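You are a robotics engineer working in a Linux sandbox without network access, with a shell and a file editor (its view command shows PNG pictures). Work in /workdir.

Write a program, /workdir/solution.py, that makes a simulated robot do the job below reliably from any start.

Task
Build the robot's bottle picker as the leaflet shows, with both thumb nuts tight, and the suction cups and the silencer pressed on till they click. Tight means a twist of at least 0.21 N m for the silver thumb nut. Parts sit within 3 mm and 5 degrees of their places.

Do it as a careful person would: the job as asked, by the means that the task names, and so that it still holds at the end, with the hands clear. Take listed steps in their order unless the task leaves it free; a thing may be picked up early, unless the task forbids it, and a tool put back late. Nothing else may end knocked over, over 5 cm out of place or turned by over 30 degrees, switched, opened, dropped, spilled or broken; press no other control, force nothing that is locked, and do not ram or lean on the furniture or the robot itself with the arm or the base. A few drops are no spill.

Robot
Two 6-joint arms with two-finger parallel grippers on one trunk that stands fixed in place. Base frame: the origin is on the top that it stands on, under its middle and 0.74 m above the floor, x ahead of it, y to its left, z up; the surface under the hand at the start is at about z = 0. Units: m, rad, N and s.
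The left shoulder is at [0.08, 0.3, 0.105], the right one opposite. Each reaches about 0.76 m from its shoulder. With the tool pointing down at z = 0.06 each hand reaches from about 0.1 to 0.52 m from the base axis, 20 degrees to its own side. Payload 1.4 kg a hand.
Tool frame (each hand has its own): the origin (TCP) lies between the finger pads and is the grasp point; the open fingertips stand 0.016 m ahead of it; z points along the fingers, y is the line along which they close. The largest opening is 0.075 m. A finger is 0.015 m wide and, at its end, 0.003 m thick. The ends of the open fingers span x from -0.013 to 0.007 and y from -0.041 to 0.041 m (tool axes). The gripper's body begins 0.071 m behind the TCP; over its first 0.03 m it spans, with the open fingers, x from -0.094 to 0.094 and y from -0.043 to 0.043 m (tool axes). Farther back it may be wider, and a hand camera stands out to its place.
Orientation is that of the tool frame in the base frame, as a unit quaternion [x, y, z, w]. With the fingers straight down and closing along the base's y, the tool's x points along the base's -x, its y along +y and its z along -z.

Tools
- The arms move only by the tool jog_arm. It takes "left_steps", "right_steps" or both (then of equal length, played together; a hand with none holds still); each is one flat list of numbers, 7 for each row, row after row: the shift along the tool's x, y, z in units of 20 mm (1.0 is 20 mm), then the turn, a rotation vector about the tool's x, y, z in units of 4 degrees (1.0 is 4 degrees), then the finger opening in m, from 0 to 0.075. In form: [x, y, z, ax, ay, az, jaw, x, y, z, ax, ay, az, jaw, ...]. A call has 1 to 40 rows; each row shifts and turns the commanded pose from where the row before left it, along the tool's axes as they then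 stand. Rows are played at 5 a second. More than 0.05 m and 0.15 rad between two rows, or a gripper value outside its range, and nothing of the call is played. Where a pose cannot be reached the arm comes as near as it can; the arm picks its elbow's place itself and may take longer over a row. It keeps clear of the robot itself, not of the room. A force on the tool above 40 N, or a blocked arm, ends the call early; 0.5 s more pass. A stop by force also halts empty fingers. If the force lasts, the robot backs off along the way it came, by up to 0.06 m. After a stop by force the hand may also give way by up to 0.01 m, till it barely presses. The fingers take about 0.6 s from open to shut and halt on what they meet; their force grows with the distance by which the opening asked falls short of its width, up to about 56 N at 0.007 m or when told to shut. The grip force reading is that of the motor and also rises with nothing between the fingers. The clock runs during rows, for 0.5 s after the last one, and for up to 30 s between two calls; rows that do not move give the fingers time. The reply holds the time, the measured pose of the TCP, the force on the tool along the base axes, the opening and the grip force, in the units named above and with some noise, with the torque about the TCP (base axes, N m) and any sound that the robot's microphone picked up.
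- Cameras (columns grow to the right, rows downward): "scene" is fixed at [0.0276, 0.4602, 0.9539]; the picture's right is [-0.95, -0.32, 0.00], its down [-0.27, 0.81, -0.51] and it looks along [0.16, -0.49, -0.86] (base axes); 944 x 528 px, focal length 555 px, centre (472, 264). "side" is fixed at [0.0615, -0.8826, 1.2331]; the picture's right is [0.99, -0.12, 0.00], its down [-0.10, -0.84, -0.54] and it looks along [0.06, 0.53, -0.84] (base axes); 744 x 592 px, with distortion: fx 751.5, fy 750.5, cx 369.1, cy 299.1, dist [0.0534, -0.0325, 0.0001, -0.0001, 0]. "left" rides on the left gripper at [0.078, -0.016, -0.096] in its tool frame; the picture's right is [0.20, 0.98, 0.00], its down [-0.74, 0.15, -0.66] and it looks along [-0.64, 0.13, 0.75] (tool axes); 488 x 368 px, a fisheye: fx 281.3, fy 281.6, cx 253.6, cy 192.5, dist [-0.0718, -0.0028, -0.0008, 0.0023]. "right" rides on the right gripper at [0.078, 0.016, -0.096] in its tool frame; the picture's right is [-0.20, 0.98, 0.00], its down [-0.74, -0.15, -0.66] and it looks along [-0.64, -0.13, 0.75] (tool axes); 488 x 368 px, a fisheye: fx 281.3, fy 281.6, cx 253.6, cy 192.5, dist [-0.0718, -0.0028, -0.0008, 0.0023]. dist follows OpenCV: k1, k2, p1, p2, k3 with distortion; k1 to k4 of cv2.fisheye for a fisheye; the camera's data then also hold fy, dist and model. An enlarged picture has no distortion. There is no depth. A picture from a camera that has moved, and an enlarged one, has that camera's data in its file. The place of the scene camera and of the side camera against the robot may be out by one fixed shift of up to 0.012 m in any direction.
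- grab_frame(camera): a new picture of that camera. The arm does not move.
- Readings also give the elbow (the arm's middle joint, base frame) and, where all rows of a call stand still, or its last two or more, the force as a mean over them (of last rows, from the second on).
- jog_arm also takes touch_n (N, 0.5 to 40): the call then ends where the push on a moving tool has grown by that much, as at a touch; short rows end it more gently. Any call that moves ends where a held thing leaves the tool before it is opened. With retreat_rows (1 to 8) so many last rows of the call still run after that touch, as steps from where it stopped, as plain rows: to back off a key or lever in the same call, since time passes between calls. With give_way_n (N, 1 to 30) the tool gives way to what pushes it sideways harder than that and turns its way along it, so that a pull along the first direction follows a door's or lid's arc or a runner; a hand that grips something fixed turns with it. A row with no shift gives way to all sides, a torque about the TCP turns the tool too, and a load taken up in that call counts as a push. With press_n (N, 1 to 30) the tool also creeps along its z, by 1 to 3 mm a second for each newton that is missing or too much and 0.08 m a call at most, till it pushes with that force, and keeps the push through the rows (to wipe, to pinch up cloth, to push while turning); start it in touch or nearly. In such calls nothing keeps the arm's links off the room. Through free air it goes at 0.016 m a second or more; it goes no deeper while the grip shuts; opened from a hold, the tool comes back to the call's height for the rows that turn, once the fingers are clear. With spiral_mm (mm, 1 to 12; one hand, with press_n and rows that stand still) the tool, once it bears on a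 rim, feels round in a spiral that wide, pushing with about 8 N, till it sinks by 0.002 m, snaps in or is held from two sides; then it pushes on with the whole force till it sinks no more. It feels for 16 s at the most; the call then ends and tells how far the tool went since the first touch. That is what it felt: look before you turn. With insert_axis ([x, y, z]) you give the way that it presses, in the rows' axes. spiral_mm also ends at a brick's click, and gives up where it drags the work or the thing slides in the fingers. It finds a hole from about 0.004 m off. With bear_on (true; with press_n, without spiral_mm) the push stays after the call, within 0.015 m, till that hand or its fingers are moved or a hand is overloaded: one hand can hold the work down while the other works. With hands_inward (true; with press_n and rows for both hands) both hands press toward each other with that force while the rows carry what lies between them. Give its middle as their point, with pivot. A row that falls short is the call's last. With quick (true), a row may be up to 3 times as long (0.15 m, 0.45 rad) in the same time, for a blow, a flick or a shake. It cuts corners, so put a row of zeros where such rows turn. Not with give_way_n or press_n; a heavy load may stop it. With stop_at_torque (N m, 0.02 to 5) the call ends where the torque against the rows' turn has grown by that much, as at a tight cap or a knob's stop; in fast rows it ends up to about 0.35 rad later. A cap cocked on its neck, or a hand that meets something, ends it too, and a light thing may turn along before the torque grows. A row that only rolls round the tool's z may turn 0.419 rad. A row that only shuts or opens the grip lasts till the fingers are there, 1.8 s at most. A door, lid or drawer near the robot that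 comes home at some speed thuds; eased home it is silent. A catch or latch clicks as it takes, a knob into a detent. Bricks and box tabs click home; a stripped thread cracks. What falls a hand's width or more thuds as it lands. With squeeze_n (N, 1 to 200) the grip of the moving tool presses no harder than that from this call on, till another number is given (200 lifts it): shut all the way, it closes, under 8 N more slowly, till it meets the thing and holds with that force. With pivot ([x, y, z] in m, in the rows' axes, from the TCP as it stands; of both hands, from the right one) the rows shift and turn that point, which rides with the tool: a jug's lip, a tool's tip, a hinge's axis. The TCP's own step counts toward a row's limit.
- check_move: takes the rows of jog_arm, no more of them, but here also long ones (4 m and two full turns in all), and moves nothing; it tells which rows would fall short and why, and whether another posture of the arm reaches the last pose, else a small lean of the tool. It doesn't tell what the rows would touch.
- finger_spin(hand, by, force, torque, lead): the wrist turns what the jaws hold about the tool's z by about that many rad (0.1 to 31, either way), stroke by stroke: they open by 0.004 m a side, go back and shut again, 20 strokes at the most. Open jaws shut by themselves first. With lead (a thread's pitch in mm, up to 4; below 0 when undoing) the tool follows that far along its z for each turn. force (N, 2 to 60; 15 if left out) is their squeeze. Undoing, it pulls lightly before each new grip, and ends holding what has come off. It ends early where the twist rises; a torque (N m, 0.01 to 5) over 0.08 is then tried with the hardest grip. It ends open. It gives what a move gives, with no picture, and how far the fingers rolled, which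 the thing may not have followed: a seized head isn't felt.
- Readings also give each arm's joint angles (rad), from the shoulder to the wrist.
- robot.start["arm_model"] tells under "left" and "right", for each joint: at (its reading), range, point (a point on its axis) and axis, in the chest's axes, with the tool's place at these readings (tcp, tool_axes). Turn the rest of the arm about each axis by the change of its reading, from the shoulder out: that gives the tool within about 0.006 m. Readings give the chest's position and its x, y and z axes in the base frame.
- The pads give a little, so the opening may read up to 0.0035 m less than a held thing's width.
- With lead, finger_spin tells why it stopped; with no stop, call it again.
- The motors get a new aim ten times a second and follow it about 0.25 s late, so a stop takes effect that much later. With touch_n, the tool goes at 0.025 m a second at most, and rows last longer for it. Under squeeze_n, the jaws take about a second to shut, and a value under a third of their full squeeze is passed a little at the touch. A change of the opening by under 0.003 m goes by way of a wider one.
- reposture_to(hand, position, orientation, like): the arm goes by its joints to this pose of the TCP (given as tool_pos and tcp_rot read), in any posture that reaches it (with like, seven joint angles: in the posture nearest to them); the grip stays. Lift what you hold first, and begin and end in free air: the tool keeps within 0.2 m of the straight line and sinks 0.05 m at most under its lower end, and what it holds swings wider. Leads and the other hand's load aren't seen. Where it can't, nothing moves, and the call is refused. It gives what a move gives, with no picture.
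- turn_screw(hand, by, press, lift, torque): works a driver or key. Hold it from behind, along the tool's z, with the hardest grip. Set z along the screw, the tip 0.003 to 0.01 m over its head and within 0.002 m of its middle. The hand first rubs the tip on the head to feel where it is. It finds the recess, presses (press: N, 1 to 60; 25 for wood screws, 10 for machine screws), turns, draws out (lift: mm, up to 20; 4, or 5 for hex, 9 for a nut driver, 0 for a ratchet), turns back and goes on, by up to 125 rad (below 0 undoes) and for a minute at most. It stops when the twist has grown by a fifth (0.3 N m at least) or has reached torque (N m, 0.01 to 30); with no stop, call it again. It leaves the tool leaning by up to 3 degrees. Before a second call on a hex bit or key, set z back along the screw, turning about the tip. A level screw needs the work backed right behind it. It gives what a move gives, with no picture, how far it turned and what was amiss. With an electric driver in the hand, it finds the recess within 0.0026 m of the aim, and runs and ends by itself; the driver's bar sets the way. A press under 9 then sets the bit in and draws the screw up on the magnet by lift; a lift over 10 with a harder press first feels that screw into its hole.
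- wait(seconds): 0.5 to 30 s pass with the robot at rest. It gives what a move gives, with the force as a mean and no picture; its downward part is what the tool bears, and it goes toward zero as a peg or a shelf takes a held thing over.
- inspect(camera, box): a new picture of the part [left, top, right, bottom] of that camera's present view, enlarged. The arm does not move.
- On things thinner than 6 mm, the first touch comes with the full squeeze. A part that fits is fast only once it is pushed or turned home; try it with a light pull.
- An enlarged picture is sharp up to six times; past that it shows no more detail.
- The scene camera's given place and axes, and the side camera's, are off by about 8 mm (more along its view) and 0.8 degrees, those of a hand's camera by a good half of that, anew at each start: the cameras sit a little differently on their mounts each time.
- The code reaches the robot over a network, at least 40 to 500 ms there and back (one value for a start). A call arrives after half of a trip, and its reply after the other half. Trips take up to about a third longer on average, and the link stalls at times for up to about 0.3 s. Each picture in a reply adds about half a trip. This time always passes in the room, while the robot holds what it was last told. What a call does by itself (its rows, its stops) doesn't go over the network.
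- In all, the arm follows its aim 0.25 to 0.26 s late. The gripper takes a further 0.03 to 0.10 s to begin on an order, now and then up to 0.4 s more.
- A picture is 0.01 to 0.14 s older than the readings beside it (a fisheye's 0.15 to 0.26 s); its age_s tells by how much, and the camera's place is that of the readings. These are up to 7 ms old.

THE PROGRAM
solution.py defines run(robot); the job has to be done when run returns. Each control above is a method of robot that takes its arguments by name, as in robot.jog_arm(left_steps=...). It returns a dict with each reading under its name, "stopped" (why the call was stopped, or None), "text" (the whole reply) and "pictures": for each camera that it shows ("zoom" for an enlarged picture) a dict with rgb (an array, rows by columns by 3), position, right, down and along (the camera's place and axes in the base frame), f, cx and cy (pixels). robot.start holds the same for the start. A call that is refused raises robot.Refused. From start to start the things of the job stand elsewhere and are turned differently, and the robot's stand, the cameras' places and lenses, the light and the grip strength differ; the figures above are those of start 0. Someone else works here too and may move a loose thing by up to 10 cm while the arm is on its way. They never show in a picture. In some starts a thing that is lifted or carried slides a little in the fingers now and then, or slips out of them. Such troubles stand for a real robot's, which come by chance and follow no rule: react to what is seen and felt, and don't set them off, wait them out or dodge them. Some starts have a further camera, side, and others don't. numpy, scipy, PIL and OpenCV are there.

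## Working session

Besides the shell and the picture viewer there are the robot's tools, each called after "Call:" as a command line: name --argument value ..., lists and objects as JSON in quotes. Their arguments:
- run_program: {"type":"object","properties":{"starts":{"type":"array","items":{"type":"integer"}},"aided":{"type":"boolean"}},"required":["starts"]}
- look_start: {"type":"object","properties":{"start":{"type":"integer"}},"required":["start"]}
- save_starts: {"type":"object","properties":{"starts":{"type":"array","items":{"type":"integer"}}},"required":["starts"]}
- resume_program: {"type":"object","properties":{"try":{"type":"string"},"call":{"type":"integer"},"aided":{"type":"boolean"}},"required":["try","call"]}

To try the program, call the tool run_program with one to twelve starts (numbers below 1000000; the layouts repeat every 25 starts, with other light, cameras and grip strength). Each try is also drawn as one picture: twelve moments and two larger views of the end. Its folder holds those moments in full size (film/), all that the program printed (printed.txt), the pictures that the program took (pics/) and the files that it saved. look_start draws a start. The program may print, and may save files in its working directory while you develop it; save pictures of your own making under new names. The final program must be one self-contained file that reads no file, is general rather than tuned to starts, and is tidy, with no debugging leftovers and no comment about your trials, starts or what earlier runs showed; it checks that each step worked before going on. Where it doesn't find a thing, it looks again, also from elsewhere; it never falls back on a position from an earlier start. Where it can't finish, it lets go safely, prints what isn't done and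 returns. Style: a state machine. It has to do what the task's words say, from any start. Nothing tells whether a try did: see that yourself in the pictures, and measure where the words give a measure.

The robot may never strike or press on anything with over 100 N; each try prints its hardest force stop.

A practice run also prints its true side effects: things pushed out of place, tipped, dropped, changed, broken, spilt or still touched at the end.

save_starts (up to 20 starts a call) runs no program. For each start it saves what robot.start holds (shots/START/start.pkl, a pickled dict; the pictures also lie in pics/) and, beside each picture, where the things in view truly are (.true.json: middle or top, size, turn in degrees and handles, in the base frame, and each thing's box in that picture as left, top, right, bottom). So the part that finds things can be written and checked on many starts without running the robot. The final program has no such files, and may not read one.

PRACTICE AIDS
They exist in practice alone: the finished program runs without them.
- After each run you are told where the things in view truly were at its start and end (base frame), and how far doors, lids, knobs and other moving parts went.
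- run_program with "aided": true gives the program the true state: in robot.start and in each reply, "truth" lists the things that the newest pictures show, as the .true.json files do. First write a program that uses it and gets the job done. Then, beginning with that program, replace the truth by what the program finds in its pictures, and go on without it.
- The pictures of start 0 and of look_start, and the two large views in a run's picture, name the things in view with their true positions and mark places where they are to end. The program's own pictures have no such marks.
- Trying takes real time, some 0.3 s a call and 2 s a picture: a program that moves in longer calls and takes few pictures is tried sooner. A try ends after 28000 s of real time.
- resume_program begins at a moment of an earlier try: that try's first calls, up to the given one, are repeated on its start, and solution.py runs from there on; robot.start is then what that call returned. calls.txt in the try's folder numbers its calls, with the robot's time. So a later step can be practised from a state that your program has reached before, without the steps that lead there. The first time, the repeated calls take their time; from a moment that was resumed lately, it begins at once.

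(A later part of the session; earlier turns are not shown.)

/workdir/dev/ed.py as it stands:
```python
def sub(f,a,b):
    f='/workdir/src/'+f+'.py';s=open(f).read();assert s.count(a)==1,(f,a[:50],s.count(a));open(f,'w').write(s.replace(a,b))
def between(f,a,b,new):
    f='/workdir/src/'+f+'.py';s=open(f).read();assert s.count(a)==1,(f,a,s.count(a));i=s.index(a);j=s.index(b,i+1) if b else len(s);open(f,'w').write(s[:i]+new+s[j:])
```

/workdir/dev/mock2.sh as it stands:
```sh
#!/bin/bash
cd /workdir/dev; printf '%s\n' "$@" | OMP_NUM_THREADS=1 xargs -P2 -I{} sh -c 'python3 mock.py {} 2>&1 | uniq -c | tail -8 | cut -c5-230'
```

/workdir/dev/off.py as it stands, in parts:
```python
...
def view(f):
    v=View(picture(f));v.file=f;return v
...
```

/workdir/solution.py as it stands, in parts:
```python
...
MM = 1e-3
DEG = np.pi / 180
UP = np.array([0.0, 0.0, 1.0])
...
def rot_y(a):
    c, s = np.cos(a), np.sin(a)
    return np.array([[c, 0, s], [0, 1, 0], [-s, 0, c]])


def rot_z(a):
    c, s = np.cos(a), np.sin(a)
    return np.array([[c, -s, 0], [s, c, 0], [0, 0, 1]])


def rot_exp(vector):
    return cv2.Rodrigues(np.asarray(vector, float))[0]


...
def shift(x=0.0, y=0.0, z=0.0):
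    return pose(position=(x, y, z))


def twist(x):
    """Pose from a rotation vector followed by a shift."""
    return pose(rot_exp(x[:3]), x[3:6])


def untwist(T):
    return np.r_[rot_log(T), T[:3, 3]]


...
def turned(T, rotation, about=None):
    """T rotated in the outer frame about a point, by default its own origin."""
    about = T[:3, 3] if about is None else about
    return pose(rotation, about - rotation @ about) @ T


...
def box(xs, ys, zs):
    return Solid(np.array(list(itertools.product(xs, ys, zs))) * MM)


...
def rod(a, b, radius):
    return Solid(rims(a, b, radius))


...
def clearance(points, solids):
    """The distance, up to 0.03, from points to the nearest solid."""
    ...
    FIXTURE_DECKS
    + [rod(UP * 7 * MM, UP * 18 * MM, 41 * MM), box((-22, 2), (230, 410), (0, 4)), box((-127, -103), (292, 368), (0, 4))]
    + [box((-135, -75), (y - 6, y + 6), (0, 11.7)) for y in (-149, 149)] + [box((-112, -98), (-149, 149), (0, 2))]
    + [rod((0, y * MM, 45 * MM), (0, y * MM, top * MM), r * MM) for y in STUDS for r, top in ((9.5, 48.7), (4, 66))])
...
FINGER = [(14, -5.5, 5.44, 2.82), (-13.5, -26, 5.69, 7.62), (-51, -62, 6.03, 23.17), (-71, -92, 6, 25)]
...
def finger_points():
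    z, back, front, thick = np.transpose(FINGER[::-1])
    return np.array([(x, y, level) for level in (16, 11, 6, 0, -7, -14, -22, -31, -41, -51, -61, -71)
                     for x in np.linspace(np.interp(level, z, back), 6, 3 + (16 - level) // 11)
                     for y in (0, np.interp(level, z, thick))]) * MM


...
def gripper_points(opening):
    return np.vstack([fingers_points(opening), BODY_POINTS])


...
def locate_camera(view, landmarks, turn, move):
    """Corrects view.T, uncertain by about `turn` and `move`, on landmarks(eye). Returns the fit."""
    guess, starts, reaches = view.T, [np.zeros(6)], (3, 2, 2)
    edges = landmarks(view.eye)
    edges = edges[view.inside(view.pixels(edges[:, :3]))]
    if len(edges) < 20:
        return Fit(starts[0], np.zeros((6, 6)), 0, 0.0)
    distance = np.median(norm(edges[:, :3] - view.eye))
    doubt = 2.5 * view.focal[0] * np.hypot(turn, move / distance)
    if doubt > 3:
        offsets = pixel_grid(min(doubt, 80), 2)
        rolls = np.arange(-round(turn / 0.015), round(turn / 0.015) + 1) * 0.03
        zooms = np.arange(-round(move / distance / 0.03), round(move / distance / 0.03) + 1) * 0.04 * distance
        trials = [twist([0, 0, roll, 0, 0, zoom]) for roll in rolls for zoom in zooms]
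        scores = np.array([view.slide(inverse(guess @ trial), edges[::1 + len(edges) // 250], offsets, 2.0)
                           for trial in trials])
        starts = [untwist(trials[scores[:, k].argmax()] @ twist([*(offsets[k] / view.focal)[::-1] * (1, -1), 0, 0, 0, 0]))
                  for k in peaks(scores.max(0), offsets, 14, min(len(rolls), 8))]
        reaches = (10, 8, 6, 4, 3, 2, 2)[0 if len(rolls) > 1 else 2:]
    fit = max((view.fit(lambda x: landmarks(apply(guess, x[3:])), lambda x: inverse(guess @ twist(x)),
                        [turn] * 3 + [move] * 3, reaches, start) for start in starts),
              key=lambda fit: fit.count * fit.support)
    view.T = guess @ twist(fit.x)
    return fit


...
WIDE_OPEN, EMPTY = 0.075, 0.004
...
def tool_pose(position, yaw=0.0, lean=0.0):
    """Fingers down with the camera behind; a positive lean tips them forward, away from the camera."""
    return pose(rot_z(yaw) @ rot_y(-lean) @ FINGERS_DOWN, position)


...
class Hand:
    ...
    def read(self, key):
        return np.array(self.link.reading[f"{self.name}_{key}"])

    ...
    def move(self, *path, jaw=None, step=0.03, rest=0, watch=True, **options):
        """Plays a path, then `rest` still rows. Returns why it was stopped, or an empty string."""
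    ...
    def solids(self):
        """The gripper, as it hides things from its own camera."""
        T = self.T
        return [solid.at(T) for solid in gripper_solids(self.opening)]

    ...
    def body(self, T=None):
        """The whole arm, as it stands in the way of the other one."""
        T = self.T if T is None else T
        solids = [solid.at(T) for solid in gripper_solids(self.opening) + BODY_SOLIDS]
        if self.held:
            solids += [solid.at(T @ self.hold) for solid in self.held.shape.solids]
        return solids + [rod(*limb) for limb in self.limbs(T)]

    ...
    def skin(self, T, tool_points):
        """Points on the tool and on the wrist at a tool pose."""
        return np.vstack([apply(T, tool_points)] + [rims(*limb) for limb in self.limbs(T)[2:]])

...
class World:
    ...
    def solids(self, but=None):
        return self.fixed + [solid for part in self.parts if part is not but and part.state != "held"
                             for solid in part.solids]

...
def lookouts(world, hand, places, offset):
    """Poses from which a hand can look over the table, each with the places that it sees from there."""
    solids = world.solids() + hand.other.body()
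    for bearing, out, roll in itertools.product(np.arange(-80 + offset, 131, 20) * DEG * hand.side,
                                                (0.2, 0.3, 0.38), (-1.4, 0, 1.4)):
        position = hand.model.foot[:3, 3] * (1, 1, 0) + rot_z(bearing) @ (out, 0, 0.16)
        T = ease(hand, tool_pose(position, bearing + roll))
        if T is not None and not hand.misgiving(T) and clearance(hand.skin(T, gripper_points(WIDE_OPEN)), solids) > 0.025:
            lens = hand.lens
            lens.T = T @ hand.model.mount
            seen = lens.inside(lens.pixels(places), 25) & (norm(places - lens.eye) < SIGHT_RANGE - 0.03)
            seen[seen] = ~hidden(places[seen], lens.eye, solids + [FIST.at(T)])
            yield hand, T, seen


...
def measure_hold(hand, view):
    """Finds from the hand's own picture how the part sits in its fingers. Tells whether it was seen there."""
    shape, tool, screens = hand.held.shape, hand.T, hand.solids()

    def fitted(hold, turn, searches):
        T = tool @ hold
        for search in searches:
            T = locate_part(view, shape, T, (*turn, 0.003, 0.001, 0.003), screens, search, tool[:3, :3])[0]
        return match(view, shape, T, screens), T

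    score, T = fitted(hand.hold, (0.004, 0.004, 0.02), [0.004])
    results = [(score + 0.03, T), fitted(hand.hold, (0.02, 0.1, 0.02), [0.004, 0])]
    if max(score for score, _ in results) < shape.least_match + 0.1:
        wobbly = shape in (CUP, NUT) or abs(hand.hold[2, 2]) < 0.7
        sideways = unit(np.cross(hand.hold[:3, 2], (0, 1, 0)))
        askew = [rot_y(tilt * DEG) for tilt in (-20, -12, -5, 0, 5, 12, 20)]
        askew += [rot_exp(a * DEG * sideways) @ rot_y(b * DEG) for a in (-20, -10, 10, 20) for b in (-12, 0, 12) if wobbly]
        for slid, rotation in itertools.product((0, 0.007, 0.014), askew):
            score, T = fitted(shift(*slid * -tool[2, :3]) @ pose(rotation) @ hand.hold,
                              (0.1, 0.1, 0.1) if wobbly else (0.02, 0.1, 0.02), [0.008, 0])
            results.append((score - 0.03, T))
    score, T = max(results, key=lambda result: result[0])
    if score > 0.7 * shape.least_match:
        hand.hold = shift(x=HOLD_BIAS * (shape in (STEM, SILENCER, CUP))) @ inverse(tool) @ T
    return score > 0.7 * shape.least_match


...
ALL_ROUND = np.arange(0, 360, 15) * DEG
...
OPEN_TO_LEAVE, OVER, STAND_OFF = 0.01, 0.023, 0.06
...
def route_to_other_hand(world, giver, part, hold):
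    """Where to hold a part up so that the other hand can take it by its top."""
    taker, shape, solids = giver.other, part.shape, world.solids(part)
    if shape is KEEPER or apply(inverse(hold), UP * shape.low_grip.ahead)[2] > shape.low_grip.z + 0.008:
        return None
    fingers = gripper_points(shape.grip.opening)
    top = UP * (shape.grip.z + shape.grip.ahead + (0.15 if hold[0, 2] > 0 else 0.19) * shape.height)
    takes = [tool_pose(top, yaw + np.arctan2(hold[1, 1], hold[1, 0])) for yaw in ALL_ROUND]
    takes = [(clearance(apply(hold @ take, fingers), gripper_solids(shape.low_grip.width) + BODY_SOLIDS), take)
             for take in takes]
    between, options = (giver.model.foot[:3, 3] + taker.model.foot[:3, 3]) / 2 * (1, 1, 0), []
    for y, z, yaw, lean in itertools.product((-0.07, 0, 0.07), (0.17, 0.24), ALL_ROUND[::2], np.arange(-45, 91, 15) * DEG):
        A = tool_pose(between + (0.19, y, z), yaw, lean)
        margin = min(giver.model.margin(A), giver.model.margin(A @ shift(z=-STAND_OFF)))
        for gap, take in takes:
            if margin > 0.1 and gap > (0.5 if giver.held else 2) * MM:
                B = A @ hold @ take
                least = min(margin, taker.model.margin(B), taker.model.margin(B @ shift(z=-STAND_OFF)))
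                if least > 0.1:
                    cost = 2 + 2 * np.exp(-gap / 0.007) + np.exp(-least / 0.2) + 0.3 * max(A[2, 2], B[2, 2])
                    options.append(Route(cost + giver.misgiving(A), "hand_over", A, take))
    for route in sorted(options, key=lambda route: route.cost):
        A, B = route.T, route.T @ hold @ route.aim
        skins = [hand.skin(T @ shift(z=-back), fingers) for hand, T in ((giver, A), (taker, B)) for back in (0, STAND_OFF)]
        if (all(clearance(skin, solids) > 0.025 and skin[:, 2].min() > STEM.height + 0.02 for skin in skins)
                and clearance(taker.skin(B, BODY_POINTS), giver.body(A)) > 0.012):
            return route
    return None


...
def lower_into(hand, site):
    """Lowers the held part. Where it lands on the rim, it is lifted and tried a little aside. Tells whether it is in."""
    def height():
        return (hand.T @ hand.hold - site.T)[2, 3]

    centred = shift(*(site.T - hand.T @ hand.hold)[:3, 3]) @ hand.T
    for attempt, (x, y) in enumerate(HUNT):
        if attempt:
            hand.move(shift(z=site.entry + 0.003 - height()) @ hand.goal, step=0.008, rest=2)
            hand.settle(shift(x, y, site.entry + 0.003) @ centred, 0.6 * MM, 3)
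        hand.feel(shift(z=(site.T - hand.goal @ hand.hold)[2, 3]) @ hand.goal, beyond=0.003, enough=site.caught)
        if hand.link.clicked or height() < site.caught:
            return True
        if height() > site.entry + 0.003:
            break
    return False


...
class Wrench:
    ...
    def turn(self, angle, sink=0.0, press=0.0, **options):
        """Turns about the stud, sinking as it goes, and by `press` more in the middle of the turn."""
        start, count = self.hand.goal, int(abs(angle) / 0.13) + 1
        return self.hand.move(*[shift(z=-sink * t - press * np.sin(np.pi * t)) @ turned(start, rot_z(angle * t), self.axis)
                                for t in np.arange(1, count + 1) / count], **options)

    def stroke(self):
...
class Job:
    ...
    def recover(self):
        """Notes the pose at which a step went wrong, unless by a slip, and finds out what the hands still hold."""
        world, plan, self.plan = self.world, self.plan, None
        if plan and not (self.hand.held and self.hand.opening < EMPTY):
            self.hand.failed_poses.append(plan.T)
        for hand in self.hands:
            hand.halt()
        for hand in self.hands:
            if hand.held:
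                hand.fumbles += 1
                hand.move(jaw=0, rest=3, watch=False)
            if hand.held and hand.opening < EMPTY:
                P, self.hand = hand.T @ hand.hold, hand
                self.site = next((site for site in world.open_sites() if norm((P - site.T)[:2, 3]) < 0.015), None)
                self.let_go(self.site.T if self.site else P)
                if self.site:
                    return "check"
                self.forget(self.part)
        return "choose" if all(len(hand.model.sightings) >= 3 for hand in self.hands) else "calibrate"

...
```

```bash
cd /workdir && python3 - <<'E'
exec(open('/workdir/dev/ed.py').read())
sub('b_shapes','''    + [rod(UP * 7 * MM, UP * 18 * MM, 41 * MM), box((-22, 2), (230, 410), (0, 4)), box((-127, -103), (292, 368), (0, 4))]
''','''    + [rod(UP * 7 * MM, UP * 18 * MM, 41 * MM)]
    + [box((-22, 2), (230, 410), (0, 4)), box((-127, -103), (292, 368), (0, 4))]
''')
sub('b_shapes','    z, back, front, thick = np.transpose(FINGER[::-1])','    z, back, _, thick = np.transpose(FINGER[::-1])')
sub('c_vision','''        starts = [untwist(trials[scores[:, k].argmax()] @ twist([*(offsets[k] / view.focal)[::-1] * (1, -1), 0, 0, 0, 0]))
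''','''        pans = (offsets / view.focal)[:, ::-1] * (1, -1)
        starts = [untwist(trials[scores[:, k].argmax()] @ twist([*pans[k], 0, 0, 0, 0]))
''')
sub('e_world','''    solids = world.solids() + hand.other.body()
    for bearing''','''    solids, points = world.solids() + hand.other.body(), gripper_points(WIDE_OPEN)
    for bearing''')
sub('e_world','clearance(hand.skin(T, gripper_points(WIDE_OPEN)), solids) > 0.025:','clearance(hand.skin(T, points), solids) > 0.025:')
sub('e_world','''        askew += [rot_exp(a * DEG * sideways) @ rot_y(b * DEG) for a in (-20, -10, 10, 20) for b in (-12, 0, 12) if wobbly]
''','''        if wobbly:
            askew += [rot_exp(a * DEG * sideways) @ rot_y(b * DEG) for a in (-20, -10, 10, 20) for b in (-12, 0, 12)]
''')
sub('f_plan','''    for y, z, yaw, lean in itertools.product((-0.07, 0, 0.07), (0.17, 0.24), ALL_ROUND[::2], np.arange(-45, 91, 15) * DEG):
        A = tool_pose(between + (0.19, y, z), yaw, lean)
''','''    for y, z, yaw, lean in itertools.product((-0.07, 0, 0.07), (0.17, 0.24), ALL_ROUND[::2], range(-45, 91, 15)):
        A = tool_pose(between + (0.19, y, z), yaw, lean * DEG)
''')
sub('f_plan','''        skins = [hand.skin(T @ shift(z=-back), fingers) for hand, T in ((giver, A), (taker, B)) for back in (0, STAND_OFF)]
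''','''        skins = [hand.skin(T @ shift(z=-back), fingers)
                 for hand, T in ((giver, A), (taker, B)) for back in (0, STAND_OFF)]
''')
sub('g_job','''    """Lowers the held part. Where it lands on the rim, it is lifted and tried a little aside. Tells whether it is in."""''','''    """Lowers the held part; where it lands on the rim, it is tried a little aside. Tells whether it is in."""''')
sub('g_job','''        return self.hand.move(*[shift(z=-sink * t - press * np.sin(np.pi * t)) @ turned(start, rot_z(angle * t), self.axis)
                                for t in np.arange(1, count + 1) / count], **options)
''','''        path = [shift(z=-sink * t - press * np.sin(np.pi * t)) @ turned(start, rot_z(angle * t), self.axis)
                for t in np.arange(1, count + 1) / count]
        return self.hand.move(*path, **options)
''')
sub('g_job','''        world, plan, self.plan = self.world, self.plan, None
        if plan and''','''        if not self.hands:
            return "find_fixture"
        world, plan, self.plan = self.world, self.plan, None
        if plan and''')
E
python3 dev/build.py lib && dev/mock2.sh 0 3 && python3 dev/build.py final && awk 'length>120{print FILENAME": "FNR": "length}' solution.py; cp solution.py /tmp/final_030.py; rm -rf /tmp/src_030; cp -r src /tmp/src_030; tail -5 solution.py
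```

```text
  1 0 calls 152 t 412 cpu 22 {} ['tem15', 'cer15']
  1 3 calls 159 t 425 cpu 27 {'hand_over': 1} ['tem39', 'cer35', 'cup15', 'cup15']
        hand.move(*straight_up(hand, hand.goal, self.part.top + OVER + 5 * MM), step=0.015, rest=2)


def run(robot):
    Job(robot).run()
```

Call:
run_program --starts '[24,1001,2053,3105,4157,5209,6261,7313,8365,9417,10469,11521]' --aided false

```text
start 24: the program ran to its end; ended at 1027 s after 424 calls; force stops 0; side effects: none; picture: runs/030_start24/film.png
truly, at the start (base frame, m): cup stem middle [0.402, 0.073, 0.027], turned -55.0 degrees; cup stem middle [0.166, 0.223, 0.027], turned -124.0 degrees; cup stem middle [0.161, -0.106, 0.027], turned 30.0 degrees; cup stem middle [0.141, 0.043, 0.027], turned -118.0 degrees; cup stem middle [0.408, -0.079, 0.027], turned -131.0 degrees; cup stem middle [0.296, -0.015, 0.027], turned 59.0 degrees; keeper plate middle [0.23, -0.15, 0.016], turned -90.0 degrees; suction cup middle [0.128, -0.591, 0.014], turned 120.0 degrees; suction cup middle [0.26, -0.385, 0.014], turned 108.0 degrees; suction cup middle [0.362, -0.6, 0.014], turned 14.0 degrees; suction cup middle [0.36, -0.458, 0.014], turned 158.0 degrees; suction cup middle [0.164, -0.512, 0.014], turned 170.0 degrees; suction cup middle [0.302, -0.536, 0.014], turned -88.0 degrees; silver thumb nut middle [0.106, -0.075, 0.008], turned -17.0 degrees; silver thumb nut middle [0.363, -0.368, 0.008], turned -6.0 degrees; exhaust silencer middle [0.371, -0.026, 0.026], turned -98.0 degrees
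truly, at the end (base frame, m): cup stem middle [0.335, -0.075, 0.059], turned -114.0 degrees; cup stem middle [0.335, -0.024, 0.059], turned 176.0 degrees; cup stem middle [0.335, -0.276, 0.059], turned -45.0 degrees; cup stem middle [0.335, -0.225, 0.059], turned -178.0 degrees; cup stem middle [0.335, -0.175, 0.059], turned -131.0 degrees; cup stem middle [0.335, -0.125, 0.059], turned -74.0 degrees; keeper plate middle [0.335, -0.151, 0.053], turned -90.0 degrees; suction cup middle [0.335, -0.276, 0.091], turned -91.0 degrees; suction cup middle [0.335, -0.024, 0.091], turned -72.0 degrees; suction cup middle [0.335, -0.125, 0.091], turned -151.0 degrees; suction cup middle [0.335, -0.075, 0.091], turned -52.0 degrees; suction cup middle [0.335, -0.175, 0.091], turned -55.0 degrees; suction cup middle [0.335, -0.225, 0.091], turned 32.0 degrees; silver thumb nut middle [0.335, -0.325, 0.065], turned -168.0 degrees; silver thumb nut middle [0.335, 0.025, 0.065], turned 9.0 degrees; exhaust silencer middle [0.395, -0.15, 0.06], turned -69.0 degrees
The thumb nut at y = -175 mm is tight at 0.39 N m.
fetch: the thumb nut is not where it was
The thumb nut at y = 175 mm is tight at 0.37 N m.
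The bottle picker is built.

start 1001: the program ran to its end; ended at 960 s after 440 calls; force stops 0; side effects: none; picture: runs/030_start1001/film.png
truly, at the start (base frame, m): cup stem middle [0.443, 0.08, 0.027], turned 155.0 degrees; cup stem middle [0.105, 0.092, 0.027], turned -144.0 degrees; cup stem middle [0.127, 0.167, 0.027], turned 67.0 degrees; cup stem middle [0.227, 0.255, 0.027], turned 61.0 degrees; cup stem middle [0.234, 0.332, 0.027], turned -103.0 degrees; cup stem middle [0.116, 0.005, 0.027], turned -144.0 degrees; keeper plate middle [0.23, -0.15, 0.016], turned -90.0 degrees; suction cup middle [0.115, -0.611, 0.014], turned -103.0 degrees; suction cup middle [0.201, -0.392, 0.014], turned 110.0 degrees; suction cup middle [0.431, -0.591, 0.014], turned -113.0 degrees; suction cup middle [0.434, -0.22, 0.014], turned 91.0 degrees; suction cup middle [0.315, -0.626, 0.014], turned 157.0 degrees; suction cup middle [0.41, -0.447, 0.014], turned -140.0 degrees; silver thumb nut middle [0.398, -0.02, 0.008], turned 92.0 degrees; silver thumb nut middle [0.438, -0.344, 0.008], turned 111.0 degrees; exhaust silencer middle [0.179, -0.187, 0.026], turned 21.0 degrees
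truly, at the end (base frame, m): cup stem middle [0.335, -0.125, 0.059], turned 126.0 degrees; cup stem middle [0.335, -0.225, 0.059], turned 96.0 degrees; cup stem middle [0.335, -0.175, 0.059], turned 112.0 degrees; cup stem middle [0.335, -0.075, 0.059], turned -30.0 degrees; cup stem middle [0.335, -0.025, 0.059], turned -14.0 degrees; cup stem middle [0.335, -0.275, 0.059], turned 170.0 degrees; keeper plate middle [0.334, -0.15, 0.053], turned -90.0 degrees; suction cup middle [0.335, -0.275, 0.091], turned -88.0 degrees; suction cup middle [0.335, -0.075, 0.091], turned -160.0 degrees; suction cup middle [0.335, -0.125, 0.091], turned 142.0 degrees; suction cup middle [0.335, -0.025, 0.091], turned -60.0 degrees; suction cup middle [0.335, -0.225, 0.091], turned -7.0 degrees; suction cup middle [0.335, -0.175, 0.091], turned -35.0 degrees; silver thumb nut middle [0.335, 0.025, 0.065], turned -62.0 degrees; silver thumb nut middle [0.335, -0.325, 0.065], turned 106.0 degrees; exhaust silencer middle [0.395, -0.15, 0.06], turned 50.0 degrees
align: the thumb nut slipped out of the right hand
The thumb nut at y = -175 mm is tight at 0.37 N m.
The thumb nut at y = 175 mm is tight at 0.37 N m.
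The bottle picker is built.

start 2053: the program ran to its end; ended at 1018 s after 465 calls; force stops 0; side effects: none; picture: runs/030_start2053/film.png
truly, at the start (base frame, m): cup stem middle [0.212, 0.161, 0.016], turned -58.0 degrees; cup stem middle [0.166, 0.075, 0.009], turned 73.0 degrees; cup stem middle [0.364, -0.093, 0.027], turned 3.0 degrees; cup stem middle [0.475, 0.127, 0.027], turned 49.0 degrees; cup stem middle [0.392, -0.195, 0.027], turned -148.0 degrees; cup stem middle [-0.004, -0.129, 0.027], turned 67.0 degrees; keeper plate middle [0.18, -0.2, 0.016], turned -90.0 degrees; suction cup middle [0.393, -0.699, 0.014], turned 180.0 degrees; suction cup middle [0.005, -0.43, 0.014], turned -104.0 degrees; suction cup middle [0.341, -0.359, 0.014], turned 62.0 degrees; suction cup middle [0.384, -0.431, 0.014], turned 19.0 degrees; suction cup middle [0.093, -0.55, 0.014], turned 140.0 degrees; suction cup middle [0.394, -0.511, 0.014], turned -62.0 degrees; silver thumb nut middle [0.008, 0.1, 0.008], turned 112.0 degrees; silver thumb nut middle [0.203, -0.439, 0.008], turned -60.0 degrees; exhaust silencer middle [0.404, 0.142, 0.026], turned 95.0 degrees
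truly, at the end (base frame, m): cup stem middle [0.285, -0.125, 0.059], turned -93.0 degrees; cup stem middle [0.285, -0.175, 0.059], turned -111.0 degrees; cup stem middle [0.285, -0.275, 0.059], turned -41.0 degrees; cup stem middle [0.285, -0.074, 0.059], turned 169.0 degrees; cup stem middle [0.285, -0.326, 0.059], turned -148.0 degrees; cup stem middle [0.285, -0.225, 0.059], turned -128.0 degrees; keeper plate middle [0.286, -0.2, 0.053], turned -90.0 degrees; suction cup middle [0.285, -0.074, 0.091], turned -76.0 degrees; suction cup middle [0.285, -0.175, 0.091], turned 137.0 degrees; suction cup middle [0.285, -0.125, 0.091], turned 122.0 degrees; suction cup middle [0.285, -0.225, 0.091], turned -176.0 degrees; suction cup middle [0.285, -0.326, 0.091], turned 140.0 degrees; suction cup middle [0.285, -0.275, 0.091], turned 58.0 degrees; silver thumb nut middle [0.285, -0.025, 0.065], turned -57.0 degrees; silver thumb nut middle [0.285, -0.375, 0.065], turned -93.0 degrees; exhaust silencer middle [0.345, -0.2, 0.06], turned 51.0 degrees
The thumb nut at y = -175 mm is tight at 0.36 N m.
The thumb nut at y = 175 mm is tight at 0.39 N m.
The bottle picker is built.

start 3105: the program ran to its end; ended at 1097 s after 475 calls; force stops 0; side effects: none; picture: runs/030_start3105/film.png
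truly, at the start (base frame, m): cup stem middle [0.482, -0.023, 0.027], turned -30.0 degrees; cup stem middle [0.159, 0.062, 0.027], turned -90.0 degrees; cup stem middle [0.181, -0.368, 0.027], turned 95.0 degrees; cup stem middle [0.192, 0.19, 0.027], turned 136.0 degrees; cup stem middle [0.225, -0.026, 0.027], turned -63.0 degrees; cup stem middle [0.175, -0.152, 0.027], turned 13.0 degrees; keeper plate middle [0.23, -0.25, 0.016], turned -90.0 degrees; suction cup middle [0.11, -0.498, 0.014], turned 82.0 degrees; suction cup middle [0.463, -0.672, 0.014], turned 144.0 degrees; suction cup middle [0.334, -0.558, 0.014], turned 84.0 degrees; suction cup middle [0.327, -0.467, 0.014], turned 127.0 degrees; suction cup middle [0.159, -0.684, 0.014], turned 23.0 degrees; suction cup middle [0.395, -0.442, 0.014], turned 180.0 degrees; silver thumb nut middle [0.496, 0.066, 0.008], turned -90.0 degrees; silver thumb nut middle [0.101, -0.602, 0.008], turned 101.0 degrees; exhaust silencer middle [0.1, -0.16, 0.026], turned -145.0 degrees
truly, at the end (base frame, m): cup stem middle [0.335, -0.175, 0.059], turned -15.0 degrees; cup stem middle [0.335, -0.225, 0.059], turned 135.0 degrees; cup stem middle [0.335, -0.275, 0.059], turned -174.0 degrees; cup stem middle [0.335, -0.124, 0.059], turned -133.0 degrees; cup stem middle [0.335, -0.325, 0.059], turned -153.0 degrees; cup stem middle [0.335, -0.375, 0.059], turned -1.0 degrees; keeper plate middle [0.335, -0.25, 0.053], turned -90.0 degrees; suction cup middle [0.335, -0.325, 0.091], turned -137.0 degrees; suction cup middle [0.335, -0.175, 0.091], turned -142.0 degrees; suction cup middle [0.335, -0.275, 0.091], turned -156.0 degrees; suction cup middle [0.335, -0.225, 0.091], turned -38.0 degrees; suction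 cup middle [0.335, -0.375, 0.091], turned 23.0 degrees; suction cup middle [0.335, -0.124, 0.091], turned -135.0 degrees; silver thumb nut middle [0.335, -0.075, 0.065], turned -18.0 degrees; silver thumb nut middle [0.335, -0.425, 0.065], turned 62.0 degrees; exhaust silencer middle [0.395, -0.25, 0.06], turned 95.0 degrees
The thumb nut at y = -175 mm is tight at 0.36 N m.
The thumb nut at y = 175 mm is tight at 0.40 N m.
fetch: the suction cup is not where it was
The bottle picker is built.

start 4157: the program ran to its end; ended at 901 s after 425 calls; force stops 0; side effects: none; picture: runs/030_start4157/film.png
truly, at the start (base frame, m): cup stem middle [0.502, 0.45, 0.027], turned 53.0 degrees; cup stem middle [0.178, 0.337, 0.027], turned 175.0 degrees; cup stem middle [0.44, 0.586, 0.027], turned 32.0 degrees; cup stem middle [0.297, 0.283, 0.027], turned -34.0 degrees; cup stem middle [0.284, 0.587, 0.027], turned 80.0 degrees; cup stem middle [0.396, 0.441, 0.027], turned 80.0 degrees; keeper plate middle [0.23, 0.15, 0.016], turned -90.0 degrees; suction cup middle [0.499, -0.306, 0.014], turned 48.0 degrees; suction cup middle [0.444, 0.07, 0.014], turned 67.0 degrees; suction cup middle [0.14, 0.077, 0.014], turned -45.0 degrees; suction cup middle [0.135, -0.179, 0.014], turned -133.0 degrees; suction cup middle [0.335, -0.191, 0.014], turned 32.0 degrees; suction cup middle [0.337, -0.3, 0.014], turned -1.0 degrees; silver thumb nut middle [0.453, 0.172, 0.008], turned 79.0 degrees; silver thumb nut middle [0.408, -0.154, 0.008], turned -2.0 degrees; exhaust silencer middle [0.458, 0.217, 0.026], turned -101.0 degrees
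truly, at the end (base frame, m): cup stem middle [0.335, 0.125, 0.059], turned 113.0 degrees; cup stem middle [0.335, 0.075, 0.059], turned 40.0 degrees; cup stem middle [0.335, 0.225, 0.059], turned -133.0 degrees; cup stem middle [0.335, 0.024, 0.059], turned -78.0 degrees; cup stem middle [0.335, 0.276, 0.059], turned -39.0 degrees; cup stem middle [0.335, 0.175, 0.059], turned 50.0 degrees; keeper plate middle [0.335, 0.15, 0.053], turned -90.0 degrees; suction cup middle [0.335, 0.075, 0.091], turned 123.0 degrees; suction cup middle [0.335, 0.225, 0.091], turned 97.0 degrees; suction cup middle [0.335, 0.276, 0.091], turned -44.0 degrees; suction cup middle [0.335, 0.175, 0.091], turned 138.0 degrees; suction cup middle [0.335, 0.125, 0.091], turned 92.0 degrees; suction cup middle [0.335, 0.024, 0.091], turned -60.0 degrees; silver thumb nut middle [0.335, 0.325, 0.065], turned 65.0 degrees; silver thumb nut middle [0.335, -0.025, 0.065], turned -66.0 degrees; exhaust silencer middle [0.395, 0.15, 0.06], turned 139.0 degrees
The thumb nut at y = -175 mm is tight at 0.37 N m.
The thumb nut at y = 175 mm is tight at 0.36 N m.
The bottle picker is built.

start 5209: the program ran to its end; ended at 1164 s after 553 calls; force stops 0; side effects: none; picture: runs/030_start5209/film.png
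truly, at the start (base frame, m): cup stem middle [0.465, 0.354, 0.027], turned 22.0 degrees; cup stem middle [0.152, 0.096, 0.027], turned 13.0 degrees; cup stem middle [0.414, 0.036, 0.027], turned 172.0 degrees; cup stem middle [0.096, 0.152, 0.027], turned -154.0 degrees; cup stem middle [0.214, 0.337, 0.009], turned 84.0 degrees; cup stem middle [0.184, 0.015, 0.027], turned 86.0 degrees; keeper plate middle [0.23, -0.05, 0.016], turned -90.0 degrees; suction cup middle [0.358, -0.354, 0.014], turned -166.0 degrees; suction cup middle [0.323, -0.275, 0.014], turned 7.0 degrees; suction cup middle [0.177, -0.379, 0.014], turned 94.0 degrees; suction cup middle [0.381, -0.173, 0.014], turned 81.0 degrees; suction cup middle [0.346, -0.458, 0.014], turned -57.0 degrees; suction cup middle [0.422, -0.303, 0.014], turned 2.0 degrees; silver thumb nut middle [0.482, 0.288, 0.008], turned 87.0 degrees; silver thumb nut middle [0.158, -0.321, 0.008], turned 14.0 degrees; exhaust silencer middle [0.437, 0.157, 0.026], turned 0.0 degrees
truly, at the end (base frame, m): cup stem middle [0.335, 0.076, 0.059], turned 37.0 degrees; cup stem middle [0.335, 0.025, 0.059], turned -32.0 degrees; cup stem middle [0.335, -0.075, 0.059], turned -37.0 degrees; cup stem middle [0.335, -0.025, 0.059], turned 177.0 degrees; cup stem middle [0.335, -0.125, 0.059], turned 72.0 degrees; cup stem middle [0.335, -0.175, 0.059], turned -64.0 degrees; keeper plate middle [0.334, -0.049, 0.053], turned -90.0 degrees; suction cup middle [0.335, -0.075, 0.091], turned -92.0 degrees; suction cup middle [0.335, 0.076, 0.091], turned 37.0 degrees; suction cup middle [0.335, -0.125, 0.091], turned 135.0 degrees; suction cup middle [-0.015, -0.083, 0.016], turned -12.0 degrees; suction cup middle [0.335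, -0.175, 0.091], turned 47.0 degrees; suction cup middle [0.335, -0.025, 0.091], turned -178.0 degrees; silver thumb nut middle [0.335, 0.125, 0.065], turned -35.0 degrees; silver thumb nut middle [0.335, -0.225, 0.065], turned -93.0 degrees; exhaust silencer middle [0.395, -0.05, 0.06], turned -15.0 degrees
The thumb nut at y = 175 mm is tight at 0.36 N m.
The thumb nut at y = -175 mm is tight at 0.40 N m.
set_down: the suction cup slipped out of the right hand
align: the right hand did not get through: there is no free way
align: the right hand did not get through: there is no free way
align: the right hand did not get through: there is no free way
lay_down: the right hand did not get through: there is no free way
lay_down: the right hand did not get through: there is no free way
lay_down: the right hand did not get through: there is no free way
fetch: the right hand did not get through: there is no free way
align: the right hand did not get through: there is no free way
align: the right hand did not get through: there is no free way
set_down: the right hand did not get through: there is no free way
lay_down: the right hand did not get through: there is no free way
lay_down: the right hand did not get through: there is no free way
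lay_down: the right hand did not get through: there is no free way
fetch: the right hand did not get through: there is no free way
align: the right hand did not get through: there is no free way
set_down: the right hand did not get through: there is no free way
set_down: the right hand did not get through: there is no free way
lay_down: the right hand did not get through: there is no free way
lay_down: the right hand did not get through: there is no free way
lay_down: the right hand did not get through: there is no free way
fetch: the right hand did not get through: there is no free way
set_down: the right hand did not get through: there is no free way
set_down: the right hand did not get through: there is no free way
set_down: the right hand did not get through: there is no free way
lay_down: the right hand did not get through: there is no free way
lay_down: the right hand did not get through: there is no free way
Not done: suction cup at y = 75 mm

start 6261: the program ran to its end; ended at 1190 s after 525 calls; force stops 0; side effects: none; picture: runs/030_start6261/film.png
truly, at the start (base frame, m): cup stem middle [0.489, 0.387, 0.027], turned 129.0 degrees; cup stem middle [0.315, 0.357, 0.03], turned -131.0 degrees; cup stem middle [0.236, 0.198, 0.027], turned 138.0 degrees; cup stem middle [0.397, 0.092, 0.027], turned 15.0 degrees; cup stem middle [0.187, 0.204, 0.027], turned 173.0 degrees; cup stem middle [0.428, -0.096, 0.027], turned -24.0 degrees; keeper plate middle [0.23, -0.05, 0.016], turned -90.0 degrees; suction cup middle [0.275, -0.443, 0.014], turned 12.0 degrees; suction cup middle [0.466, -0.277, 0.014], turned -20.0 degrees; suction cup middle [0.367, -0.272, 0.014], turned -38.0 degrees; suction cup middle [0.415, -0.349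, 0.014], turned 97.0 degrees; suction cup middle [0.129, -0.397, 0.014], turned 132.0 degrees; suction cup middle [0.29, -0.514, 0.014], turned 5.0 degrees; silver thumb nut middle [0.414, 0.249, 0.008], turned 114.0 degrees; silver thumb nut middle [0.278, -0.381, 0.008], turned 174.0 degrees; exhaust silencer middle [0.414, 0.401, 0.026], turned 57.0 degrees
truly, at the end (base frame, m): cup stem middle [0.335, 0.075, 0.059], turned 172.0 degrees; cup stem middle [0.335, -0.125, 0.059], turned 140.0 degrees; cup stem middle [0.335, 0.026, 0.059], turned 19.0 degrees; cup stem middle [0.335, -0.075, 0.059], turned -149.0 degrees; cup stem middle [0.335, -0.025, 0.059], turned 114.0 degrees; keeper plate middle [0.335, -0.05, 0.053], turned -90.0 degrees; suction cup middle [0.335, -0.125, 0.091], turned 116.0 degrees; suction cup middle [0.335, -0.025, 0.091], turned 175.0 degrees; suction cup middle [0.335, 0.026, 0.091], turned 151.0 degrees; suction cup middle [0.335, -0.075, 0.091], turned -129.0 degrees; suction cup middle [0.335, 0.075, 0.091], turned -17.0 degrees; suction cup middle [0.335, -0.175, 0.091], turned 124.0 degrees; silver thumb nut middle [0.335, 0.125, 0.065], turned 46.0 degrees; silver thumb nut middle [0.335, -0.225, 0.065], turned -156.0 degrees; exhaust silencer middle [0.395, -0.05, 0.06], turned -3.0 degrees
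align: the keeper plate slipped out of the right hand
align: the thumb nut slipped out of the right hand
check: the thumb nut at y = -175 mm is not seen in its place
The thumb nut at y = -175 mm is tight at 0.37 N m.
align: the thumb nut slipped out of the left hand
hand_over: the thumb nut slipped out of the left hand
The thumb nut at y = 175 mm is tight at 0.38 N m.
seat: the suction cup at y = 75 mm did not click
The bottle picker is built.

start 7313: the program ran to its end; ended at 1018 s after 483 calls; force stops 0; side effects: none; picture: runs/030_start7313/film.png
truly, at the start (base frame, m): cup stem middle [0.09, 0.626, 0.027], turned -64.0 degrees; cup stem middle [0.208, 0.683, 0.01], turned -87.0 degrees; cup stem middle [0.143, 0.515, 0.027], turned 90.0 degrees; cup stem middle [0.457, 0.311, 0.027], turned -54.0 degrees; cup stem middle [0.246, 0.468, 0.027], turned -173.0 degrees; cup stem middle [0.419, 0.662, 0.027], turned -66.0 degrees; keeper plate middle [0.23, 0.25, 0.016], turned -90.0 degrees; suction cup middle [0.296, -0.185, 0.014], turned -40.0 degrees; suction cup middle [0.098, -0.115, 0.014], turned 137.0 degrees; suction cup middle [0.463, -0.186, 0.014], turned -56.0 degrees; suction cup middle [0.381, -0.137, 0.014], turned -67.0 degrees; suction cup middle [0.497, 0.083, 0.014], turned 72.0 degrees; suction cup middle [0.224, 0.012, 0.014], turned -18.0 degrees; silver thumb nut middle [0.416, 0.526, 0.008], turned 42.0 degrees; silver thumb nut middle [0.291, 0.099, 0.008], turned 75.0 degrees; exhaust silencer middle [0.162, 0.42, 0.026], turned -109.0 degrees
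truly, at the end (base frame, m): cup stem middle [0.335, 0.376, 0.059], turned -138.0 degrees; cup stem middle [0.335, 0.124, 0.059], turned -96.0 degrees; cup stem middle [0.335, 0.325, 0.059], turned 30.0 degrees; cup stem middle [0.335, 0.225, 0.059], turned -143.0 degrees; cup stem middle [0.335, 0.275, 0.059], turned 98.0 degrees; cup stem middle [0.335, 0.175, 0.059], turned -111.0 degrees; keeper plate middle [0.336, 0.251, 0.053], turned -90.0 degrees; suction cup middle [0.335, 0.124, 0.091], turned -25.0 degrees; suction cup middle [0.335, 0.325, 0.091], turned 47.0 degrees; suction cup middle [0.335, 0.175, 0.091], turned 18.0 degrees; suction cup middle [0.335, 0.275, 0.091], turned -97.0 degrees; suction cup middle [0.335, 0.225, 0.091], turned 60.0 degrees; suction cup middle [0.335, 0.376, 0.091], turned 116.0 degrees; silver thumb nut middle [0.335, 0.425, 0.065], turned -6.0 degrees; silver thumb nut middle [0.335, 0.075, 0.065], turned -34.0 degrees; exhaust silencer middle [0.395, 0.25, 0.06], turned -124.0 degrees
The thumb nut at y = 175 mm is tight at 0.36 N m.
The thumb nut at y = -175 mm is tight at 0.37 N m.
The bottle picker is built.

start 8365: the program ran to its end; ended at 1108 s after 455 calls; force stops 0; side effects: none; picture: runs/030_start8365/film.png
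truly, at the start (base frame, m): cup stem middle [0.14, 0.188, 0.027], turned 157.0 degrees; cup stem middle [0.434, 0.199, 0.027], turned 48.0 degrees; cup stem middle [0.082, -0.071, 0.027], turned 113.0 degrees; cup stem middle [0.281, 0.045, 0.027], turned -146.0 degrees; cup stem middle [0.384, -0.012, 0.027], turned -174.0 degrees; cup stem middle [0.42, 0.057, 0.027], turned 139.0 degrees; keeper plate middle [0.23, -0.15, 0.016], turned -90.0 degrees; suction cup middle [0.523, -0.516, 0.014], turned -136.0 degrees; suction cup middle [0.377, -0.417, 0.014], turned -88.0 degrees; suction cup middle [0.269, -0.395, 0.014], turned 161.0 degrees; suction cup middle [0.403, -0.296, 0.014], turned 132.0 degrees; suction cup middle [0.343, -0.527, 0.014], turned 63.0 degrees; suction cup middle [0.227, -0.48, 0.014], turned 0.0 degrees; silver thumb nut middle [0.485, 0.177, 0.008], turned 75.0 degrees; silver thumb nut middle [0.129, -0.222, 0.008], turned -179.0 degrees; exhaust silencer middle [0.372, 0.068, 0.026], turned -4.0 degrees
truly, at the end (base frame, m): cup stem middle [0.335, -0.075, 0.059], turned -22.0 degrees; cup stem middle [0.335, -0.025, 0.059], turned 137.0 degrees; cup stem middle [0.335, -0.275, 0.059], turned 98.0 degrees; cup stem middle [0.335, -0.225, 0.059], turned 65.0 degrees; cup stem middle [0.335, -0.175, 0.059], turned -130.0 degrees; cup stem middle [0.335, -0.125, 0.059], turned 4.0 degrees; keeper plate middle [0.334, -0.151, 0.053], turned -90.0 degrees; suction cup middle [0.335, -0.025, 0.091], turned 134.0 degrees; suction cup middle [0.335, -0.175, 0.091], turned 2.0 degrees; suction cup middle [0.335, -0.125, 0.091], turned -20.0 degrees; suction cup middle [0.335, -0.075, 0.091], turned -168.0 degrees; suction cup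 middle [0.335, -0.275, 0.091], turned 168.0 degrees; suction cup middle [0.335, -0.225, 0.091], turned 119.0 degrees; silver thumb nut middle [0.335, 0.025, 0.065], turned 37.0 degrees; silver thumb nut middle [0.335, -0.325, 0.065], turned 116.0 degrees; exhaust silencer middle [0.395, -0.15, 0.06], turned -4.0 degrees
The thumb nut at y = 175 mm is tight at 0.36 N m.
The thumb nut at y = -175 mm is tight at 0.39 N m.
The bottle picker is built.

start 9417: the program ran to its end; ended at 1058 s after 461 calls; force stops 0; side effects: none; picture: runs/030_start9417/film.png
truly, at the start (base frame, m): cup stem middle [0.176, 0.16, 0.027], turned -142.0 degrees; cup stem middle [0.143, 0.29, 0.027], turned 10.0 degrees; cup stem middle [0.409, 0.112, 0.027], turned -106.0 degrees; cup stem middle [0.388, 0.211, 0.027], turned 63.0 degrees; cup stem middle [0.194, 0.275, 0.027], turned 34.0 degrees; cup stem middle [0.241, 0.305, 0.027], turned 111.0 degrees; keeper plate middle [0.23, 0.05, 0.016], turned -90.0 degrees; suction cup middle [0.303, -0.296, 0.014], turned -142.0 degrees; suction cup middle [0.157, -0.14, 0.014], turned 31.0 degrees; suction cup middle [0.198, -0.45, 0.014], turned 94.0 degrees; suction cup middle [0.414, -0.017, 0.014], turned 85.0 degrees; suction cup middle [0.387, -0.238, 0.014], turned 79.0 degrees; suction cup middle [0.4, -0.391, 0.014], turned 171.0 degrees; silver thumb nut middle [0.572, 0.399, 0.008], turned 124.0 degrees; silver thumb nut middle [0.409, -0.133, 0.008], turned -51.0 degrees; exhaust silencer middle [0.494, 0.327, 0.026], turned 29.0 degrees
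truly, at the end (base frame, m): cup stem middle [0.335, 0.025, 0.059], turned 37.0 degrees; cup stem middle [0.335, -0.075, 0.059], turned -80.0 degrees; cup stem middle [0.335, -0.025, 0.059], turned -121.0 degrees; cup stem middle [0.335, 0.126, 0.059], turned 34.0 degrees; cup stem middle [0.335, 0.075, 0.059], turned 79.0 degrees; cup stem middle [0.335, 0.176, 0.059], turned 96.0 degrees; keeper plate middle [0.336, 0.05, 0.053], turned -90.0 degrees; suction cup middle [0.335, 0.025, 0.091], turned 157.0 degrees; suction cup middle [0.335, 0.176, 0.091], turned -74.0 degrees; suction cup middle [0.335, -0.075, 0.091], turned -116.0 degrees; suction cup middle [0.335, 0.126, 0.091], turned 54.0 degrees; suction cup middle [0.335, 0.075, 0.091], turned 139.0 degrees; suction cup middle [0.335, -0.025, 0.091], turned -69.0 degrees; silver thumb nut middle [0.335, 0.225, 0.065], turned -17.0 degrees; silver thumb nut middle [0.335, -0.125, 0.065], turned -130.0 degrees; exhaust silencer middle [0.395, 0.05, 0.06], turned 44.0 degrees
The thumb nut at y = -175 mm is tight at 0.38 N m.
The thumb nut at y = 175 mm is tight at 0.35 N m.
The bottle picker is built.

start 10469: the program ran to its end; ended at 1262 s after 505 calls; force stops 0; side effects: none; picture: runs/030_start10469/film.png
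truly, at the start (base frame, m): cup stem middle [0.438, -0.097, 0.027], turned 30.0 degrees; cup stem middle [0.209, 0.257, 0.027], turned -119.0 degrees; cup stem middle [0.084, -0.067, 0.027], turned -56.0 degrees; cup stem middle [0.404, 0.249, 0.027], turned 136.0 degrees; cup stem middle [0.503, 0.08, 0.027], turned 10.0 degrees; cup stem middle [0.373, -0.028, 0.027], turned -123.0 degrees; keeper plate middle [0.233, -0.15, 0.016], turned -89.0 degrees; suction cup middle [0.159, -0.393, 0.014], turned -107.0 degrees; suction cup middle [0.379, -0.566, 0.014], turned -145.0 degrees; suction cup middle [0.302, -0.417, 0.014], turned -84.0 degrees; suction cup middle [0.479, -0.541, 0.014], turned 5.0 degrees; suction cup middle [0.383, -0.322, 0.014], turned 105.0 degrees; suction cup middle [0.424, -0.397, 0.014], turned 132.0 degrees; silver thumb nut middle [0.444, 0.059, 0.008], turned 14.0 degrees; silver thumb nut middle [0.148, -0.312, 0.008], turned 47.0 degrees; exhaust silencer middle [0.357, 0.353, 0.026], turned 137.0 degrees
truly, at the end (base frame, m): cup stem middle [0.335, -0.226, 0.059], turned -30.0 degrees; cup stem middle [0.335, -0.074, 0.059], turned 151.0 degrees; cup stem middle [0.335, -0.275, 0.059], turned -101.0 degrees; cup stem middle [0.335, -0.025, 0.059], turned -164.0 degrees; cup stem middle [0.335, -0.125, 0.059], turned -35.0 degrees; cup stem middle [0.335, -0.175, 0.059], turned -93.0 degrees; keeper plate middle [0.335, -0.15, 0.053], turned -90.0 degrees; suction cup middle [0.335, -0.125, 0.091], turned -47.0 degrees; suction cup middle [0.335, -0.275, 0.091], turned -10.0 degrees; suction cup middle [0.335, -0.226, 0.091], turned 21.0 degrees; suction cup middle [0.335, -0.074, 0.091], turned 35.0 degrees; suction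 cup middle [0.335, -0.025, 0.091], turned -136.0 degrees; suction cup middle [0.335, -0.175, 0.091], turned -93.0 degrees; silver thumb nut middle [0.335, 0.025, 0.065], turned 155.0 degrees; silver thumb nut middle [0.335, -0.325, 0.065], turned -48.0 degrees; exhaust silencer middle [0.395, -0.15, 0.06], turned 90.0 degrees
The thumb nut at y = 175 mm is tight at 0.38 N m.
fetch: the right hand did not get the thumb nut
fetch: the right hand did not get the thumb nut
fetch: the thumb nut is not where it was
fetch: the fingers met something on their way down to the thumb nut
choose: no hand can take the thumb nut as it lies
The thumb nut at y = -175 mm is tight at 0.36 N m.
The bottle picker is built.

start 11521: the program ran to its end; ended at 945 s after 433 calls; force stops 0; side effects: none; picture: runs/030_start11521/film.png
truly, at the start (base frame, m): cup stem middle [0.138, 0.019, 0.027], turned -150.0 degrees; cup stem middle [0.292, -0.139, 0.027], turned 64.0 degrees; cup stem middle [0.509, 0.006, 0.027], turned 39.0 degrees; cup stem middle [0.096, 0.08, 0.027], turned 100.0 degrees; cup stem middle [0.259, 0.068, 0.027], turned 172.0 degrees; cup stem middle [0.448, -0.172, 0.027], turned -51.0 degrees; keeper plate middle [0.23, -0.25, 0.016], turned -90.0 degrees; suction cup middle [0.16, -0.42, 0.014], turned 63.0 degrees; suction cup middle [0.417, -0.401, 0.014], turned -68.0 degrees; suction cup middle [0.449, -0.616, 0.014], turned 134.0 degrees; suction cup middle [0.31, -0.49, 0.014], turned -58.0 degrees; suction cup middle [0.331, -0.568, 0.014], turned -87.0 degrees; suction cup middle [0.101, -0.537, 0.014], turned -66.0 degrees; silver thumb nut middle [0.324, 0.215, 0.008], turned -59.0 degrees; silver thumb nut middle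 [0.228, -0.515, 0.008], turned -16.0 degrees; exhaust silencer middle [0.432, -0.121, 0.026], turned 93.0 degrees
truly, at the end (base frame, m): cup stem middle [0.335, -0.375, 0.059], turned 133.0 degrees; cup stem middle [0.335, -0.175, 0.059], turned 63.0 degrees; cup stem middle [0.335, -0.124, 0.059], turned 23.0 degrees; cup stem middle [0.335, -0.275, 0.059], turned -5.0 degrees; cup stem middle [0.335, -0.225, 0.059], turned -174.0 degrees; cup stem middle [0.335, -0.325, 0.059], turned 24.0 degrees; keeper plate middle [0.335, -0.25, 0.053], turned -90.0 degrees; suction cup middle [0.335, -0.275, 0.091], turned 108.0 degrees; suction cup middle [0.335, -0.175, 0.091], turned -38.0 degrees; suction cup middle [0.335, -0.124, 0.091], turned -107.0 degrees; suction cup middle [0.335, -0.225, 0.091], turned 75.0 degrees; suction cup middle [0.335, -0.325, 0.091], turned 35.0 degrees; suction cup middle [0.335, -0.375, 0.091], turned -66.0 degrees; silver thumb nut middle [0.335, -0.075, 0.065], turned 103.0 degrees; silver thumb nut middle [0.335, -0.425, 0.065], turned -51.0 degrees; exhaust silencer middle [0.395, -0.25, 0.06], turned 168.0 degrees
The thumb nut at y = -175 mm is tight at 0.36 N m.
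The thumb nut at y = 175 mm is tight at 0.37 N m.
fetch: the suction cup is not where it was
The bottle picker is built.
```

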